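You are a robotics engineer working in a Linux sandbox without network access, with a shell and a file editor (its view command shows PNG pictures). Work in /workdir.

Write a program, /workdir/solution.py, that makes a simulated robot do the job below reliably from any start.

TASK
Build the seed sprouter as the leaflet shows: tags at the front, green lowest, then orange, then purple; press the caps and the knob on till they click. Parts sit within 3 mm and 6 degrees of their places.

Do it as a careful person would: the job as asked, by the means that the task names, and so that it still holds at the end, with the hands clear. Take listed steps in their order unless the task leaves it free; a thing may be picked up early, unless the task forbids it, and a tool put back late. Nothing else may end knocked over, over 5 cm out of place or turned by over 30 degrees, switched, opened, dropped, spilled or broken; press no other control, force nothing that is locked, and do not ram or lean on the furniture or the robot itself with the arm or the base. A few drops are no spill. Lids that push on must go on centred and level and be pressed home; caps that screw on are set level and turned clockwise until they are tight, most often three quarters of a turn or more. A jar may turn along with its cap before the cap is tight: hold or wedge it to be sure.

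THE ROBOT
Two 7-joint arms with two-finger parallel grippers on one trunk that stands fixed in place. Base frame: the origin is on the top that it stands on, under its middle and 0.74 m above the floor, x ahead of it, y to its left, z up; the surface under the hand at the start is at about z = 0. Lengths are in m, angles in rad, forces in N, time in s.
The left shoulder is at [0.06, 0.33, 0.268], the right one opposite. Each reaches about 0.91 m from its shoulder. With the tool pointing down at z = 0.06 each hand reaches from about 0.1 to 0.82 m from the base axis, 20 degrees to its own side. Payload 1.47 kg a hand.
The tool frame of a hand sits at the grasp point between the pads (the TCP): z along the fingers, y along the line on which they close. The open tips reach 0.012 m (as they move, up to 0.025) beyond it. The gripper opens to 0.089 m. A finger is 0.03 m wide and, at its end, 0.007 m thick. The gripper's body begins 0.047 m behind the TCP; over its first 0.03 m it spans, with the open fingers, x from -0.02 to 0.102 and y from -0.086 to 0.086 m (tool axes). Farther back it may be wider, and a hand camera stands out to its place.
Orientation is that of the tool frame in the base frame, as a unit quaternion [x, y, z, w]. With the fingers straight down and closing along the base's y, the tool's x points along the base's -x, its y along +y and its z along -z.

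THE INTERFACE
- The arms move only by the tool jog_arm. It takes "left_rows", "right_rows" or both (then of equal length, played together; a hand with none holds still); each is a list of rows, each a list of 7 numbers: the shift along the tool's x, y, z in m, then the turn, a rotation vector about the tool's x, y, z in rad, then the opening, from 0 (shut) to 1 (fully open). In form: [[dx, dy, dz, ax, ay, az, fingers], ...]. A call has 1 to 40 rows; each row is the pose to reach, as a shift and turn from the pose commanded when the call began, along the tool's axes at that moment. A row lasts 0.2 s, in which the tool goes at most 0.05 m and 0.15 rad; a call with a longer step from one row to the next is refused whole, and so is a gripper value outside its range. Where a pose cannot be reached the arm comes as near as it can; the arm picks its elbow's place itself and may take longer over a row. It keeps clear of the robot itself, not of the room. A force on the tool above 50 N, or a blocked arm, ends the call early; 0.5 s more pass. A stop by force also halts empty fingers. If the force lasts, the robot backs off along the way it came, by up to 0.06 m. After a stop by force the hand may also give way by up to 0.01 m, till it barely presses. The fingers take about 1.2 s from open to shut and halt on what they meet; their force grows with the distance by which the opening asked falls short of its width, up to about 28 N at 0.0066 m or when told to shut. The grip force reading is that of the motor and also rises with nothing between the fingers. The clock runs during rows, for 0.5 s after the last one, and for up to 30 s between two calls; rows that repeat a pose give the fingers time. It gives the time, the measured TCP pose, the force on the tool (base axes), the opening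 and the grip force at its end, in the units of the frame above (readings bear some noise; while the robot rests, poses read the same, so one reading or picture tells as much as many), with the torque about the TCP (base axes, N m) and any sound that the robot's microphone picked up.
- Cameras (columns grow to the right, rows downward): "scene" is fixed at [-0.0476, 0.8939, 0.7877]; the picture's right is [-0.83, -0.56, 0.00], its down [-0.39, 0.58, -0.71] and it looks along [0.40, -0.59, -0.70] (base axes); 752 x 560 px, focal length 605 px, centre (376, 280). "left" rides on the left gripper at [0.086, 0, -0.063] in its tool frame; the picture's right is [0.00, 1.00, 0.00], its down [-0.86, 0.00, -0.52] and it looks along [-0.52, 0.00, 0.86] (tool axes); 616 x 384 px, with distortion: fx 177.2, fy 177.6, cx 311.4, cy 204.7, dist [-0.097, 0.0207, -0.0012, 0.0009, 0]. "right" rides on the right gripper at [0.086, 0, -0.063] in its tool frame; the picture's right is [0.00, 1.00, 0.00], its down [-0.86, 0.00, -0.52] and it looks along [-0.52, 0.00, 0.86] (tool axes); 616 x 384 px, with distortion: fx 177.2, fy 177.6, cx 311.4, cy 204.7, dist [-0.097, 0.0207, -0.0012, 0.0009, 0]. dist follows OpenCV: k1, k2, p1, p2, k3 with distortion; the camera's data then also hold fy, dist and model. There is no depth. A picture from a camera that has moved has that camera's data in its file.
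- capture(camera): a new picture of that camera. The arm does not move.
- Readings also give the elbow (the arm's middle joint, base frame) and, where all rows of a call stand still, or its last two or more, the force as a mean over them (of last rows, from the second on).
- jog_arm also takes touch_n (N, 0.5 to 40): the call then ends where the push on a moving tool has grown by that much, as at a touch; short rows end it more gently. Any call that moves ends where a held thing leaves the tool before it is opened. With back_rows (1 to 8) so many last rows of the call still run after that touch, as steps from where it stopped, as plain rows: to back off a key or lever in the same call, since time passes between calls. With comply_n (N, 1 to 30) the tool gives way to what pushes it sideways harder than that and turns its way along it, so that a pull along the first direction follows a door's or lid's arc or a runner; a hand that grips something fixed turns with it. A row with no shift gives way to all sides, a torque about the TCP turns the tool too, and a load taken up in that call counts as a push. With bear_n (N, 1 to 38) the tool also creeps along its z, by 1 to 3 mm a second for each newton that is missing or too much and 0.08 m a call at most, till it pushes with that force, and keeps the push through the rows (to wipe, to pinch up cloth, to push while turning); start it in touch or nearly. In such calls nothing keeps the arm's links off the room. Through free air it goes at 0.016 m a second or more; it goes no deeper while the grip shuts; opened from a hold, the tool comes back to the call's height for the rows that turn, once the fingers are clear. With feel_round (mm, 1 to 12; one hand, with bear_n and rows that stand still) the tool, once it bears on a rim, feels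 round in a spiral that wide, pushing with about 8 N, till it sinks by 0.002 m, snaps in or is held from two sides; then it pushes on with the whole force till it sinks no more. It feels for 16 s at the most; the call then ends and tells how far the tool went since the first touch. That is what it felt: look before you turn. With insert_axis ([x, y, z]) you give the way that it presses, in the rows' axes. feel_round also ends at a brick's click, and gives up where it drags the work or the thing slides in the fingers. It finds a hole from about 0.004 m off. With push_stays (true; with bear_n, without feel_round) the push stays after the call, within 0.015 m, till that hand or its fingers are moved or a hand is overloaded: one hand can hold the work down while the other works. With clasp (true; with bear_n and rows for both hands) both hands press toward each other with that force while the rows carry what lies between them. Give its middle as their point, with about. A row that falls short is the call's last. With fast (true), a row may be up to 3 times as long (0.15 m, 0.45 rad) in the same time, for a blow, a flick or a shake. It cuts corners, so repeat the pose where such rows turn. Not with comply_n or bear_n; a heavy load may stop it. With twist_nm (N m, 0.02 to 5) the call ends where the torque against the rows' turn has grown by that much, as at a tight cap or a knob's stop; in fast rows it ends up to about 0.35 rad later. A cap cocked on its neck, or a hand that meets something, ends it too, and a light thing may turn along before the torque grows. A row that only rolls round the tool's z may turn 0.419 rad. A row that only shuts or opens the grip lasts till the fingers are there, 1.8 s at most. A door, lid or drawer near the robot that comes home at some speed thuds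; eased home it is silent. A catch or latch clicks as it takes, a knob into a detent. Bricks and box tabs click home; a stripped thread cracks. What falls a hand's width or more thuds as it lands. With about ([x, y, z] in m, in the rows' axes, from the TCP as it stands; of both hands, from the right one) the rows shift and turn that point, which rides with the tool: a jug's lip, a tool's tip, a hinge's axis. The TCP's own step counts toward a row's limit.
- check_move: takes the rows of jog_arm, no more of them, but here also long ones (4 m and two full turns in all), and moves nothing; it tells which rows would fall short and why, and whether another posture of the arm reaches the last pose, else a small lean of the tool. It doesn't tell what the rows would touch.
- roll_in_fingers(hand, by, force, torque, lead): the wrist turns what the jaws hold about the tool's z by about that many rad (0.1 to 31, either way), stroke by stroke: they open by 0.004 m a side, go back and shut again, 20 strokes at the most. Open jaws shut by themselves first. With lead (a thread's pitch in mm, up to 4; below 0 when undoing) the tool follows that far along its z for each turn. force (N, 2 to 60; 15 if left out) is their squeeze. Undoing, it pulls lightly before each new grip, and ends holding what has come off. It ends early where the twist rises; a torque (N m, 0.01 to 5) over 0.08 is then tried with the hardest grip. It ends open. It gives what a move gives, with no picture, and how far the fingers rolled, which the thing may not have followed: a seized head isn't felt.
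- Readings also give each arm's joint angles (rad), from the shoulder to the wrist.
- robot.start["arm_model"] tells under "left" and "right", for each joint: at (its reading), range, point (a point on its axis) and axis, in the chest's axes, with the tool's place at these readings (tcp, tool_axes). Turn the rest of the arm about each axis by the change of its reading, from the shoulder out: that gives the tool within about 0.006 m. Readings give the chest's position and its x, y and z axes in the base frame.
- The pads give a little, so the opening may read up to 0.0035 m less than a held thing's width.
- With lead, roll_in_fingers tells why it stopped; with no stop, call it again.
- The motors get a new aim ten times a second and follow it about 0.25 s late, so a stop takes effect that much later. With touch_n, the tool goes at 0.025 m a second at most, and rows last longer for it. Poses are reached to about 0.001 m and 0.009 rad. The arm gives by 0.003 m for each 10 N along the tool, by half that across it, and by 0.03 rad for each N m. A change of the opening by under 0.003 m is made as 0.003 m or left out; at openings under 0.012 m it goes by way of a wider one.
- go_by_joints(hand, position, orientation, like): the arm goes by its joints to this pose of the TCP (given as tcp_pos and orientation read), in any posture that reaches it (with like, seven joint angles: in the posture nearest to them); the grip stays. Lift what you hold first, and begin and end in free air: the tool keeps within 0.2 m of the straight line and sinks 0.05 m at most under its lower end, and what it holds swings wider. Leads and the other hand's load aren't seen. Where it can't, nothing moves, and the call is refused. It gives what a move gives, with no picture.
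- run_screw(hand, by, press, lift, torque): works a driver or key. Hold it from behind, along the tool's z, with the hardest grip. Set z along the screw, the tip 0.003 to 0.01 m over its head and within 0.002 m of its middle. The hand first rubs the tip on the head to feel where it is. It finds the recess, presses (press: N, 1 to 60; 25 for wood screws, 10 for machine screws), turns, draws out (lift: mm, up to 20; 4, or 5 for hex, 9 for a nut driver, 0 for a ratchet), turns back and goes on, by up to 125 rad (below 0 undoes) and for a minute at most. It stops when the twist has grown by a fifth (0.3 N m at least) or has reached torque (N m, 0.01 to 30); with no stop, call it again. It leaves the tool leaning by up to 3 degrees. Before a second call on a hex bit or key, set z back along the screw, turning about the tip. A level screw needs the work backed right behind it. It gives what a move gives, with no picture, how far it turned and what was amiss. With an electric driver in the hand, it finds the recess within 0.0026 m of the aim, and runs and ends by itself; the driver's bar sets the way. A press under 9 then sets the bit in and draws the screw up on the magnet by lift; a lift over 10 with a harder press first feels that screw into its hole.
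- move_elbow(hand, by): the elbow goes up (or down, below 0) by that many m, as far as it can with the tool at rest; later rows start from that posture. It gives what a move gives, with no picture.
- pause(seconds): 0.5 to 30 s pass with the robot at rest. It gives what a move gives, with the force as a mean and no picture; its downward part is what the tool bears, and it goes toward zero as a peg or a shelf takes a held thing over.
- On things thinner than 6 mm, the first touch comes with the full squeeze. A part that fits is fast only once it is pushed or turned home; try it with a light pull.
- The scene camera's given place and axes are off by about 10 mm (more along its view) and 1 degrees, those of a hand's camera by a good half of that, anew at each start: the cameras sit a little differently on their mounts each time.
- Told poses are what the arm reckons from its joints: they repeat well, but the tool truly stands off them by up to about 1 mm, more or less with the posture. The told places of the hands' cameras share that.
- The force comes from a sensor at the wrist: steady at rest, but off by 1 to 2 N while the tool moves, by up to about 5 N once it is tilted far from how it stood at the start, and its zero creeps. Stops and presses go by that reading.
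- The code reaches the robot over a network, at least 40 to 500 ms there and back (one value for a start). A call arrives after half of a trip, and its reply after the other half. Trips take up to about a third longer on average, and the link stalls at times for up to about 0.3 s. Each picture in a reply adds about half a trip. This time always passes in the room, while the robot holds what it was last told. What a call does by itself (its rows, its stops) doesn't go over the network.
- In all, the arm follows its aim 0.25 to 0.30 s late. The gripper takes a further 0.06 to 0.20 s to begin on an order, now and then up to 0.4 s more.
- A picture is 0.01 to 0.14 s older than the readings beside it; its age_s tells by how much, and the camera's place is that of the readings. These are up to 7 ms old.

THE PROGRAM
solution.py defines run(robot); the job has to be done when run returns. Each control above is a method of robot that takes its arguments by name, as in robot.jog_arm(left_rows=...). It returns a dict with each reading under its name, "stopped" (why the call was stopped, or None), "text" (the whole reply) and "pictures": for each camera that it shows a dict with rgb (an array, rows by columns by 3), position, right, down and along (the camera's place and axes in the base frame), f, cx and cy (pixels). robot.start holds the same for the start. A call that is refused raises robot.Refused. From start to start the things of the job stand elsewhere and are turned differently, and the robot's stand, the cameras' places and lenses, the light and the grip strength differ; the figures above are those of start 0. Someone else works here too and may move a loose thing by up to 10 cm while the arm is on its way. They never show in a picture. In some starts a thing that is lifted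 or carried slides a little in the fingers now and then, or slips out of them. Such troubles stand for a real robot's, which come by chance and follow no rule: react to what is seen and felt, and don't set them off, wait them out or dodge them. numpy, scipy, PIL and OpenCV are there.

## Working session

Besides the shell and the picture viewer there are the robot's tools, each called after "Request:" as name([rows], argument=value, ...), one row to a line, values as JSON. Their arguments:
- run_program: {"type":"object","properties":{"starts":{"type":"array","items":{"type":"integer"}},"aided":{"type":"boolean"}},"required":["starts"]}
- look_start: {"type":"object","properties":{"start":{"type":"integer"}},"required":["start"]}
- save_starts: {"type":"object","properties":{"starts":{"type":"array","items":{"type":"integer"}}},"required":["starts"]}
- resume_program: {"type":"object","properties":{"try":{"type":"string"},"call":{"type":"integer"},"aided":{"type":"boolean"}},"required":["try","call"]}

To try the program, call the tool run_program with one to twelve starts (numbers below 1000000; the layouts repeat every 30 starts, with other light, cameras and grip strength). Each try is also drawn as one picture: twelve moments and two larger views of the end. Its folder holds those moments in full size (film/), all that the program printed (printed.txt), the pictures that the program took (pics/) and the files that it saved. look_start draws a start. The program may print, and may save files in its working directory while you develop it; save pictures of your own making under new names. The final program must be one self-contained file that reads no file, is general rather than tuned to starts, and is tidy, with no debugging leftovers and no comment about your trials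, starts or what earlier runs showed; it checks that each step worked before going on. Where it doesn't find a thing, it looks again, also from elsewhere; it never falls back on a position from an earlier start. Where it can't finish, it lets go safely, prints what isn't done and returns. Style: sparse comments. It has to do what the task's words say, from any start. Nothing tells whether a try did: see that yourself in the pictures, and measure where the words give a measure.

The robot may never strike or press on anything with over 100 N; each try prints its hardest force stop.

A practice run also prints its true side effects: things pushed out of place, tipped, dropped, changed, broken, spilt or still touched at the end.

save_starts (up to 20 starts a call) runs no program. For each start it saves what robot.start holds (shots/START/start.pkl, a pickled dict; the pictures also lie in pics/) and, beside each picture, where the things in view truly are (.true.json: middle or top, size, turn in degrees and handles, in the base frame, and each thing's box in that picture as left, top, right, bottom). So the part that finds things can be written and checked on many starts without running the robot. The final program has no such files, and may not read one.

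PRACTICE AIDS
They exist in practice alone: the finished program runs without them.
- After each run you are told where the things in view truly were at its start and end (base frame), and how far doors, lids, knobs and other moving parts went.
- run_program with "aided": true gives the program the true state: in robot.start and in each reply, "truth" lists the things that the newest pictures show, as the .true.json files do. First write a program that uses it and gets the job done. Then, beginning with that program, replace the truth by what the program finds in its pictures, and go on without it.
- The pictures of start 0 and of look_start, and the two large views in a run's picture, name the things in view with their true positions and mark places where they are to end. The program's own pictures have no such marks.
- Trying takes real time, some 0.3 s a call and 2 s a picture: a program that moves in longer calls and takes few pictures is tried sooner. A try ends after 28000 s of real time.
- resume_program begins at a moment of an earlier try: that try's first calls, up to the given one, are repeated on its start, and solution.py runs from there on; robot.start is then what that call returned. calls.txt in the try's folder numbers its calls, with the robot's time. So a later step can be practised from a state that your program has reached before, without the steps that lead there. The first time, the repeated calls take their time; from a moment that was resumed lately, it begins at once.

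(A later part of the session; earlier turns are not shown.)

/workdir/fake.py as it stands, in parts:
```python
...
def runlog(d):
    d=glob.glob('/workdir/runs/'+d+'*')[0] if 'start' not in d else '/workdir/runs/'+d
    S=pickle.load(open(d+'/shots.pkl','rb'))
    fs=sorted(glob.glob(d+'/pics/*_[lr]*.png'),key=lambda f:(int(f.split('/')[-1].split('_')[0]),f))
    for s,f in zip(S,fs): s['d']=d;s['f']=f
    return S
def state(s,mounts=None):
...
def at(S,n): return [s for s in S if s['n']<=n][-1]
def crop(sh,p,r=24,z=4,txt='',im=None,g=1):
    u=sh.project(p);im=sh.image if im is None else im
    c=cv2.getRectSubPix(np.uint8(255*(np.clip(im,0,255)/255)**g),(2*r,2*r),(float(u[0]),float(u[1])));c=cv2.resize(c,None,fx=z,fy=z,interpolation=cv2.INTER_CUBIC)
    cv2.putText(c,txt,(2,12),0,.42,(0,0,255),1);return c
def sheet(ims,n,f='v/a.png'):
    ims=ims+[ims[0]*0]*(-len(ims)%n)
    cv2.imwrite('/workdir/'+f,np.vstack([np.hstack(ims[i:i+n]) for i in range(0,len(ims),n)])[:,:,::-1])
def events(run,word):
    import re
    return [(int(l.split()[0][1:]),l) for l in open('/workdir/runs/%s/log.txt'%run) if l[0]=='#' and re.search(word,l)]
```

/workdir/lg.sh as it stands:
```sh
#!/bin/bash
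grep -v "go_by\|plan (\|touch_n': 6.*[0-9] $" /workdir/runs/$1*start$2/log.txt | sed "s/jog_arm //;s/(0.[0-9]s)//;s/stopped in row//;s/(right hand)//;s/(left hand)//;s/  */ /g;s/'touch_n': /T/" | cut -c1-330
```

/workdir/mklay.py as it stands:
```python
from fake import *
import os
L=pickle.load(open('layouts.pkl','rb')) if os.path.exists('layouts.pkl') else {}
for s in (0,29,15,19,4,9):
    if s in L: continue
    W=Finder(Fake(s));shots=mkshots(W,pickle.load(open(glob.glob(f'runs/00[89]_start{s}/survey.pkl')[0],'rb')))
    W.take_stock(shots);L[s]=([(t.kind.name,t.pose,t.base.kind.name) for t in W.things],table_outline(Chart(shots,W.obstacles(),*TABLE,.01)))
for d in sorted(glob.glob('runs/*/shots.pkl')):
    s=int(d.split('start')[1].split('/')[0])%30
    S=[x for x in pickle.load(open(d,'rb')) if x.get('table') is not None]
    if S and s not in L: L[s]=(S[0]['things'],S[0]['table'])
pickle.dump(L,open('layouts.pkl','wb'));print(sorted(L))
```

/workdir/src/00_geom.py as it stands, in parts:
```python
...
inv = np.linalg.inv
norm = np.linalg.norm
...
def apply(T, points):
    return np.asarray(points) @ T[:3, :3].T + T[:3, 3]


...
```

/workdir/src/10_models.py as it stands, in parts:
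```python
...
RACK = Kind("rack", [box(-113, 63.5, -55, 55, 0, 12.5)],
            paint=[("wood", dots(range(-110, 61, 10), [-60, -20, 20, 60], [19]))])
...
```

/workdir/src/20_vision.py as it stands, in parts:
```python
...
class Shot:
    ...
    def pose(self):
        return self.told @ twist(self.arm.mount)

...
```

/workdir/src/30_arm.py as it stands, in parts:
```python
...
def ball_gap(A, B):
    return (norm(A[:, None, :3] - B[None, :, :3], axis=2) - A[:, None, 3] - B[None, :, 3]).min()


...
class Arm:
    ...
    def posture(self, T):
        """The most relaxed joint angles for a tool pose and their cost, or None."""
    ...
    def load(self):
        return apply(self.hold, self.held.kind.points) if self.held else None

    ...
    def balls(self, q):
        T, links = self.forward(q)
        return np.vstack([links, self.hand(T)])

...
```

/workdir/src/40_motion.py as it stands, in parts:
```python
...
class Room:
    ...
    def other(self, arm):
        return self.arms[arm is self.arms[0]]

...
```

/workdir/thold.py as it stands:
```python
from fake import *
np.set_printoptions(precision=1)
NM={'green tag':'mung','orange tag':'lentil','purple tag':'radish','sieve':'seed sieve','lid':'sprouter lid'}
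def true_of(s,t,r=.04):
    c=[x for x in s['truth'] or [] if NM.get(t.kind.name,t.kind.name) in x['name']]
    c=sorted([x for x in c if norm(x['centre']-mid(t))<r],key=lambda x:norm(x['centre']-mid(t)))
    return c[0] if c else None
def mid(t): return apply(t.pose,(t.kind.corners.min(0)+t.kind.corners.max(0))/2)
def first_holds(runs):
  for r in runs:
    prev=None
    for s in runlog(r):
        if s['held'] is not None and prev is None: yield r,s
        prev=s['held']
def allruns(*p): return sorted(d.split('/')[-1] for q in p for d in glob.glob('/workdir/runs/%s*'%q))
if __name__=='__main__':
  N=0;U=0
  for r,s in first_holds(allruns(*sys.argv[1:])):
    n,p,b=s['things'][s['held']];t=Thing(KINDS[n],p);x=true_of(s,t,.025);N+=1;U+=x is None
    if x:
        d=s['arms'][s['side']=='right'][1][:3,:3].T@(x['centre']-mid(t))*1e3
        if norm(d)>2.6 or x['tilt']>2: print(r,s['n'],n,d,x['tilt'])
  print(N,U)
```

View /workdir/runs/017_start7/film.png

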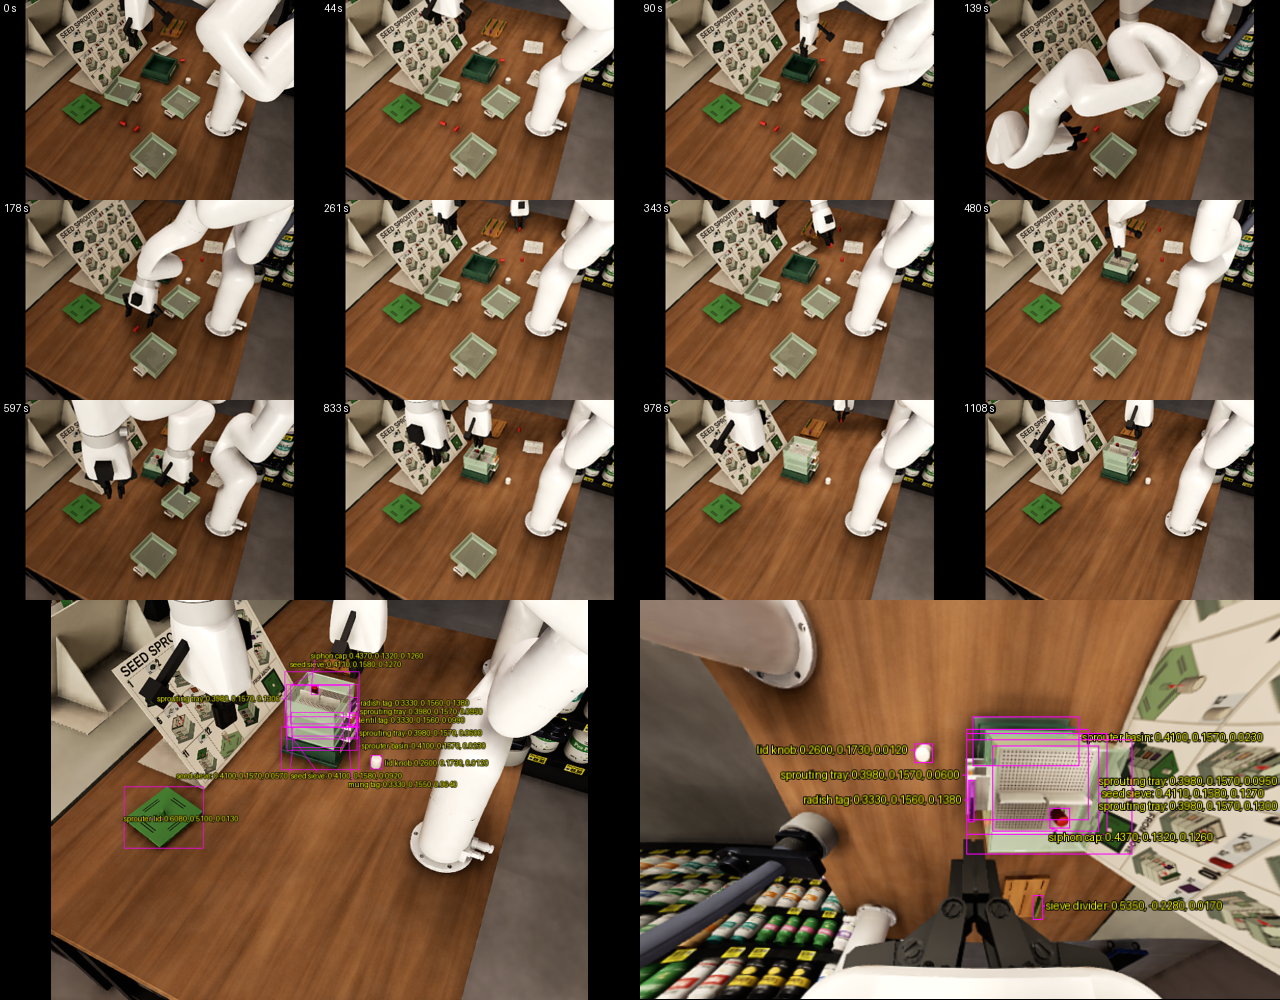

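```bash
cd /workdir && ./lg.sh 017 7 | tail -42; ./lg.sh 017 10 | tail -48 | head -24
```

```text
#459 t1055 press [ -6.6 -11.6 32. ] [ 1.07 1.76 -1.82]
#462 t1058 refine basin 0.878 [-0.43 -0.03 1.22]
#462 t1058 confirm 0.867 [ 1.62 0.34 -1.23 0.2 1.57 0.24] 0.674
#462 t1058 plan purple tag right 0.235 True [0.33 0.16 0.12]
#464 t1067 rate rack 0.961 [ 494.43 -230.89 6.25] 
#464 t1067 seen 0.078 0.002
#466 t1070 refine purple tag 0.882 [ 3.68 -0.22 -3.42]
#474 t1086 hold 0.867 [0.02 4.94 0. ]
#474 t1086 refine basin 0.801 [ 0.15 0.24 -1.89]
#476 t1088 hold 0.857 [0.01 4.69 0. ]
#476 t1088 refine basin 0.773 [ 0.09 -0.33 -1.43]
#478 t1097 right {T3.5} pos [331.4 155.4 166.1] F [0.4, -0.2, 0.8] w 0.003 30 : TOUCH
#478 t1097 short 4.213 [0.01 0.25] [0. 0.]
#483 t1106 right {T4} pos [331.6 155.6 179.5] F [0.4, -0.3, 2.2] w 0.0 9 : TOUCH
#483 t1106 TAP 8.3
#484 t1108 Traceback (most recent call last):
 File "solution.py", line 1476, in run
 try: _run(Spy(robot))
 ~~~~^^^^^^^^^^^^
 File "solution.py", line 1428, in run
 Builder(robot).build()
 ~~~~~~~~~~~~~~~~~~~~^^
 File "solution.py", line 1424, in build
 self.fetch(kind, seat)
 ~~~~~~~~~~^^^^^^^^^^^^
 File "solution.py", line 1417, in fetch
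 if not any(self.attempt(thing, seat) for _ in range(12)):
 ~~~^^^^^^^^^^^^^^^^^^^^^^^^^^^^^^^^^^^^^^^^^^^^^^
 File "solution.py", line 1417, in <genexpr>
 if not any(self.attempt(thing, seat) for _ in range(12)):
 ~~~~~~~~~~~~^^^^^^^^^^^^^
 File "solution.py", line 1390, in attempt
 return self.transfer(thing, seat, aside)
 ~~~~~~~~~~~~~^^^^^^^^^^^^^^^^^^^^
 File "solution.py", line 1360, in transfer
 self.insert(plan.arm, inv(self.basin.pose) @ plan.goal)
 ~~~~~~~~~~~^^^^^^^^^^^^^^^^^^^^^^^^^^^^^^^^^^^^^^^^^^^^
 File "solution.py", line 1341, in insert
 raise Lost("the %s did not go home" % thing.kind.name)
<run_path>.Lost: the purple tag did not go home

#484 t1108 end
#120 t309 TROUBLE the right arm did not arrive (None)
#121 t310 right {} pos [180.4 193.1 83.4] F [0.3, 0.2, -0.4] w 0.015 right hand out of reach, approached as far as the arm can: row 1 (row 1: the arm would meet the other arm; short by 0.008 m and 0.0 rad)
#121 t310 Traceback (most recent call last):
 File "solution.py", line 1390, in attempt
 return self.transfer(thing, seat, aside)
 ~~~~~~~~~~~~~^^^^^^^^^^^^^^^^^^^^
 File "solution.py", line 1362, in transfer
 self.set_down(plan.arm, plan.goal)
 ~~~~~~~~~~~~~^^^^^^^^^^^^^^^^^^^^^
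 File "solution.py", line 1263, in set_down
 self.travel(arm, raised(tool, 0.045), [tool])
 ~~~~~~~~~~~^^^^^^^^^^^^^^^^^^^^^^^^^^^^^^^^^^
 File "solution.py", line 775, in travel
 self.drive(arm, way, goal)
 ~~~~~~~~~~^^^^^^^^^^^^^^^^
 File "solution.py", line 760, in drive
 arm.follow([T for A, B in zip([arm.aim] + stops, stops) for T in line(A, B, 0.045, 0.14)])
 ~~~~~~~~~~^^^^^^^^^^^^^^^^^^^^^^^^^^^^^^^^^^^^^^^^^^^^^^^^^^^^^^^^^^^^^^^^^^^^^^^^^^^^^^^^
 File "solution.py", line 642, in follow
 raise Blocked("the %s arm did not arrive (%s)" % (self.side, reply["stopped"]))
<run_path>.Blocked: the right arm did not arrive (None)

During handling of the above exception, another exception occurred:
```

```bash
cd /workdir && python3 mklay.py; grep -l "would meet\|out of reach" runs/*/log.txt; grep -h "would meet\|out of reach" runs/01[67]*/log.txt | cut -c1-300; cat > t.py <<'E'
from thold import *
np.set_printoptions(precision=3)
S=runlog('017_start10');s=S[-1];W,sh=state(s)
L,R=W.arms
print(s['n'],R.q,R.pose[:3],L.q)
for z in (0,.02,.04):
    T=R.pose.copy();T[2,3]=.063+z
    q=R.posture(T)[0];A=R.balls(q)
    for nm,B in(('col',L.column),('links',L.balls(L.q))):
        D=norm(A[:,None,:3]-B[None,:,:3],axis=2)-A[:,None,3]-B[None,:,3]
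        i,j=np.unravel_index(D.argmin(),D.shape);print(z,nm,D.min().round(3),i,j,len(A),A[i],B[j])
out=[]
for r in allruns('016','017'):
    for s in runlog(r):
        for a,(q,p,w) in zip(W.arms,s['arms']): a.q,a.pose,a.width,a.opening=q,p,w,w
        for a in W.arms:
            o=W.other(a);out.append((ball_gap(a.balls(a.q)[3:],np.vstack([o.column,o.balls(o.q)[:1]])),r,s['n']))
print(sorted(out)[:12])
E
python3 t.py
```

```text
[0, 1, 2, 3, 4, 5, 6, 7, 8, 9, 10, 11, 12, 13, 14, 15, 16, 19, 29]
runs/017_start10/log.txt
#119 t308     jog_arm right {} pos [180.2 193.2  83.6] F [0.1, 0.1, -0.3] w 0.015 right hand out of reach, approached as far as the arm can: row 4 (row 4: the arm would meet the other arm; short by 0.004 m and 0.0 rad)
#120 t309     jog_arm right {} pos [180.4 193.1  83.4] F [0.2, 0.1, -0.5] w 0.015 right hand out of reach, approached as far as the arm can: row 1 (row 1: the arm would meet the other arm; short by 0.028 m and 0.0 rad)
#121 t310     jog_arm right {} pos [180.4 193.1  83.4] F [0.3, 0.2, -0.4] w 0.015 right hand out of reach, approached as far as the arm can: row 1 (row 1: the arm would meet the other arm; short by 0.008 m and 0.0 rad)
114 [ 1.428  0.426 -0.087  1.953  0.047  0.764  0.813] [[ 0.877  0.481  0.003  0.181]
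 [ 0.481 -0.877 -0.     0.193]
 [ 0.003  0.002 -1.     0.073]] [-0.464 -0.333  0.023  2.056  0.005  1.419 -0.45 ]
0 col 0.055 65 3 74 [0.157 0.236 0.119 0.018] [0.06  0.33  0.12  0.062]
0 links 0.048 9 0 74 [0.18  0.193 0.253 0.05 ] [0.06  0.33  0.268 0.085]
0.02 col 0.057 65 3 74 [0.157 0.236 0.139 0.018] [0.06  0.33  0.12  0.062]
0.02 links 0.047 9 0 74 [0.18  0.193 0.273 0.05 ] [0.06  0.33  0.268 0.085]
0.04 col 0.055 65 4 74 [0.157 0.236 0.159 0.018] [0.06  0.33  0.16  0.062]
0.04 links 0.045 68 0 74 [0.155 0.209 0.248 0.025] [0.06  0.33  0.268 0.085]
[(np.float64(0.018647677573130433), '017_start8', 86), (np.float64(0.022240117160320025), '016_start6', 254), (np.float64(0.022975308441629774), '016_start5', 243), (np.float64(0.029246351719351138), '017_start13', 549), (np.float64(0.03167676622867603), '017_start10', 51), (np.float64(0.032097780563311834), '017_start11', 498), (np.float64(0.032259492883363466), '017_start16', 120), (np.float64(0.03662322724294706), '017_start13', 47), (np.float64(0.03971139859431444), '017_start7', 245), (np.float64(0.042204185287461685), '016_start5', 338), (np.float64(0.04351039073471609), '017_start10', 49), (np.float64(0.045281157921659335), '016_start5', 512)]
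```

```bash
cd /workdir && cat > t.py <<'E'
from thold import *
np.set_printoptions(precision=3)
S=runlog('017_start10');s=S[-1];W,sh=state(s)
out=[]
for r in allruns('016','017'):
    for s in runlog(r):
        for a,(q,p,w) in zip(W.arms,s['arms']): a.q,a.pose,a.width,a.opening=q,p,w,w
        for a in W.arms:
            o=W.other(a);P=apply(a.pose,[[0,0,-z] for z in (.05,.1,.15,.2,.25)])
            d=norm(P-o.shoulder,axis=1)
            out.append((d.min().round(3),r,s['n'],d,apply(inv(a.pose),o.shoulder),o.q[0]))
for o in sorted(out,key=lambda o:o[0])[:14]: print(*o)
L=pickle.load(open('layouts.pkl','rb'))
E
python3 t.py; grep -n "check_move" runs/*/calls.txt | head -3; sed -n 119,121p runs/017_start10/calls.txt | cut -c1-300
```

```text
0.154 016_start6 254 [0.164 0.154 0.159 0.178 0.208] [-0.147 -0.043 -0.11 ] 0.065
0.158 016_start5 243 [0.17  0.158 0.161 0.178 0.206] [-0.139 -0.072 -0.116] -0.511
0.163 017_start8 86 [0.35  0.302 0.254 0.207 0.163] [-0.013 -0.082 -0.39 ] 0.154
0.164 017_start13 549 [0.202 0.177 0.164 0.166 0.182] [-0.162 -0.011 -0.169] -0.173
0.167 017_start11 498 [0.219 0.19  0.172 0.167 0.176] [-0.072  0.15  -0.192] 0.267
0.167 017_start16 120 [0.221 0.192 0.173 0.167 0.176] [-0.056 -0.157 -0.195] 0.145
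0.171 017_start10 51 [0.226 0.197 0.177 0.171 0.179] [-0.148  0.086 -0.198] -0.435
0.171 017_start13 47 [0.226 0.197 0.178 0.171 0.179] [-0.17  -0.019 -0.197] 0.112
0.18 016_start5 338 [0.191 0.18  0.183 0.199 0.225] [-0.14  -0.112 -0.114] 0.033
0.18 016_start5 512 [0.216 0.192 0.18  0.181 0.196] [-0.179  0.011 -0.17 ] -0.204
0.18 017_start10 49 [0.218 0.193 0.18  0.18  0.193] [-0.159  0.081 -0.175] -0.435
0.182 017_start10 114 [0.233 0.206 0.188 0.182 0.19 ] [-0.04  -0.178 -0.196] -0.464
0.182 017_start13 45 [0.219 0.195 0.182 0.182 0.196] [-0.179 -0.02  -0.175] 0.112
0.188 016_start6 256 [0.224 0.201 0.188 0.189 0.201] [-0.157 -0.1   -0.174] 0.065
runs/004_start1/calls.txt:32:32 30.4 s check_move
119 308.4 s jog_arm
120 309.4 s jog_arm
121 310.4 s jog_arm
```

```bash
cd /workdir && for f in runs/01[0-7]*/log.txt; do grep -H -B2 "FELL\|Dropped" $f | grep -v "\^\|File\|raise\|~~" | cut -c1-330| sed 's/runs.//;s/.log.txt//'; done; grep -h "left the tool" runs/*/log.txt | cut -c1-300
```

```text
015_start1-    reply = self.jog(poses)
015_start1:<run_path>.Dropped: the sieve left the fingers
017_start12-#339 t842     jog_arm left {'touch_n': 6} pos [ 142.7 -112.1   35.7] F [0.8, -0.1, 0.2] w 0.022 
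017_start12-#342 t847     jog_arm left {} pos [ 142.6 -111.8   95.4] F [0.7, 0.1, 0.1] w 0.0 stopped in row 4 (left hand): the held thing left the tool
017_start12:#342 t847 FELL [ 142.54 -112.02   59.7 ] 0.249
017_start13-#96 t255     jog_arm right {'touch_n': 6} pos [361.9 -84.1  26. ] F [-2.3, 0.9, 1.5] w 0.025 
017_start13-#100 t263     jog_arm right {} pos [ 340.6 -210.3  114.1] F [0.0, 1.0, 0.7] w 0.0 heard: thud / stopped in row 13 (right hand): the held thing left the tool
017_start13:#100 t263 FELL [ 330.49 -231.93   84.96] 0.393
--
017_start13-#409 t969     jog_arm left {'touch_n': 6} pos [ 252.5 -104.6   35.1] F [0.5, -0.9, -0.3] w 0.021 
017_start13-#412 t974     jog_arm left {} pos [ 252.5 -103.5   95. ] F [0.5, -1.0, -0.2] w 0.0 stopped in row 4 (left hand): the held thing left the tool
017_start13:#412 t974 FELL [ 252.44 -103.51   59.9 ] 0.324
017_start14-#234 t569     jog_arm right {'touch_n': 6} pos [ 433.4 -218.4   39.4] F [-0.5, 0.1, -0.6] w 0.016 
017_start14-#237 t573     jog_arm right {} pos [ 433.5 -219.1   97.6] F [-0.4, 0.7, -1.0] w 0.0 stopped in row 4 (right hand): the held thing left the tool
017_start14:#237 t573 FELL [ 434.26 -239.17   64.12] 0.399
--
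017_start14-    reply = self.jog(poses)
017_start14:<run_path>.Dropped: the divider left the fingers
017_start7-#249 t605     jog_arm right {'touch_n': 6} pos [295.1 298.   44.6] F [0.3, 0.0, -0.5] w 0.022 
017_start7-#252 t610     jog_arm right {} pos [295.9 297.8 105.3] F [0.7, 0.1, -0.4] w 0.0 stopped in row 4 (right hand): the held thing left the tool
017_start7:#252 t610 FELL [241.33 312.91  60.76] 0.23
--
017_start7-#383 t907     jog_arm left {'touch_n': 6} pos [ 232.7 -133.5   35. ] F [-0.1, -0.3, 0.2] w 0.022 
017_start7-#387 t916     jog_arm left {} pos [369.1  26.2 264.5] F [-0.4, 0.0, 0.1] w 0.0 heard: thud / stopped in row 14 (left hand): the held thing left the tool
017_start7:#387 t916 FELL [368.52  26.02 229.7 ] 0.137
#398 t806     jog_arm right {} pos [ 600.9 -250.8  227.1] F [0.1, 0.1, 0.3] w 0.0 heard: thud / stopped in row 5 (right hand): the held thing left the tool
#173 t339     jog_arm right {} pos [281.  -58.6  82. ] F [0.8, 0.2, -0.1] w 0.0 stopped in row 6 (right hand): the held thing left the tool
#72 t151     jog_arm left {} pos [426.1 446.9 137.6] F [0.1, 0.6, 0.0] w 0.0 heard: thud / stopped in row 6 (left hand): the held thing left the tool
#86 t181     jog_arm left {} pos [519.4 324.6 158.8] F [0.3, 0.0, 0.6] w 0.0 heard: thud / stopped in row 22 (left hand): the held thing left the tool
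#368 t718     jog_arm right {} pos [487.1 -73.9 201.5] F [0.5, -0.2, 0.3] w 0.0 heard: thud / stopped in row 14 (right hand): the held thing left the tool
#342 t847     jog_arm left {} pos [ 142.6 -111.8   95.4] F [0.7, 0.1, 0.1] w 0.0 stopped in row 4 (left hand): the held thing left the tool
#100 t263     jog_arm right {} pos [ 340.6 -210.3  114.1] F [0.0, 1.0, 0.7] w 0.0 heard: thud / stopped in row 13 (right hand): the held thing left the tool
#412 t974     jog_arm left {} pos [ 252.5 -103.5   95. ] F [0.5, -1.0, -0.2] w 0.0 stopped in row 4 (left hand): the held thing left the tool
#237 t573     jog_arm right {} pos [ 433.5 -219.1   97.6] F [-0.4, 0.7, -1.0] w 0.0 stopped in row 4 (right hand): the held thing left the tool
#252 t610     jog_arm right {} pos [295.9 297.8 105.3] F [0.7, 0.1, -0.4] w 0.0 stopped in row 4 (right hand): the held thing left the tool
#387 t916     jog_arm left {} pos [369.1  26.2 264.5] F [-0.4, 0.0, 0.1] w 0.0 heard: thud / stopped in row 14 (left hand): the held thing left the tool
```

```bash
cd /workdir && cat > t.py <<'E'
from thold import *
ims=[]
for r in ('017_start11','017_start16','017_start8','017_start13'):
    S=runlog(r)
    for n,l in events(r,'rate rack')[:1]+events(r,'refine green tag')[:1]+events(r,'rate rack')[-1:]:
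        s=at(S,n);W,sh=state(s);k=[t for t in W.things if t.kind is RACK][0]
        ims.append(crop(sh,apply(k.pose,[-.03,0,.01]),100,2,'%s %d'%(r,n),g=.8))
sheet(ims,3)
E
python3 t.py
```

```text
(no output)
```

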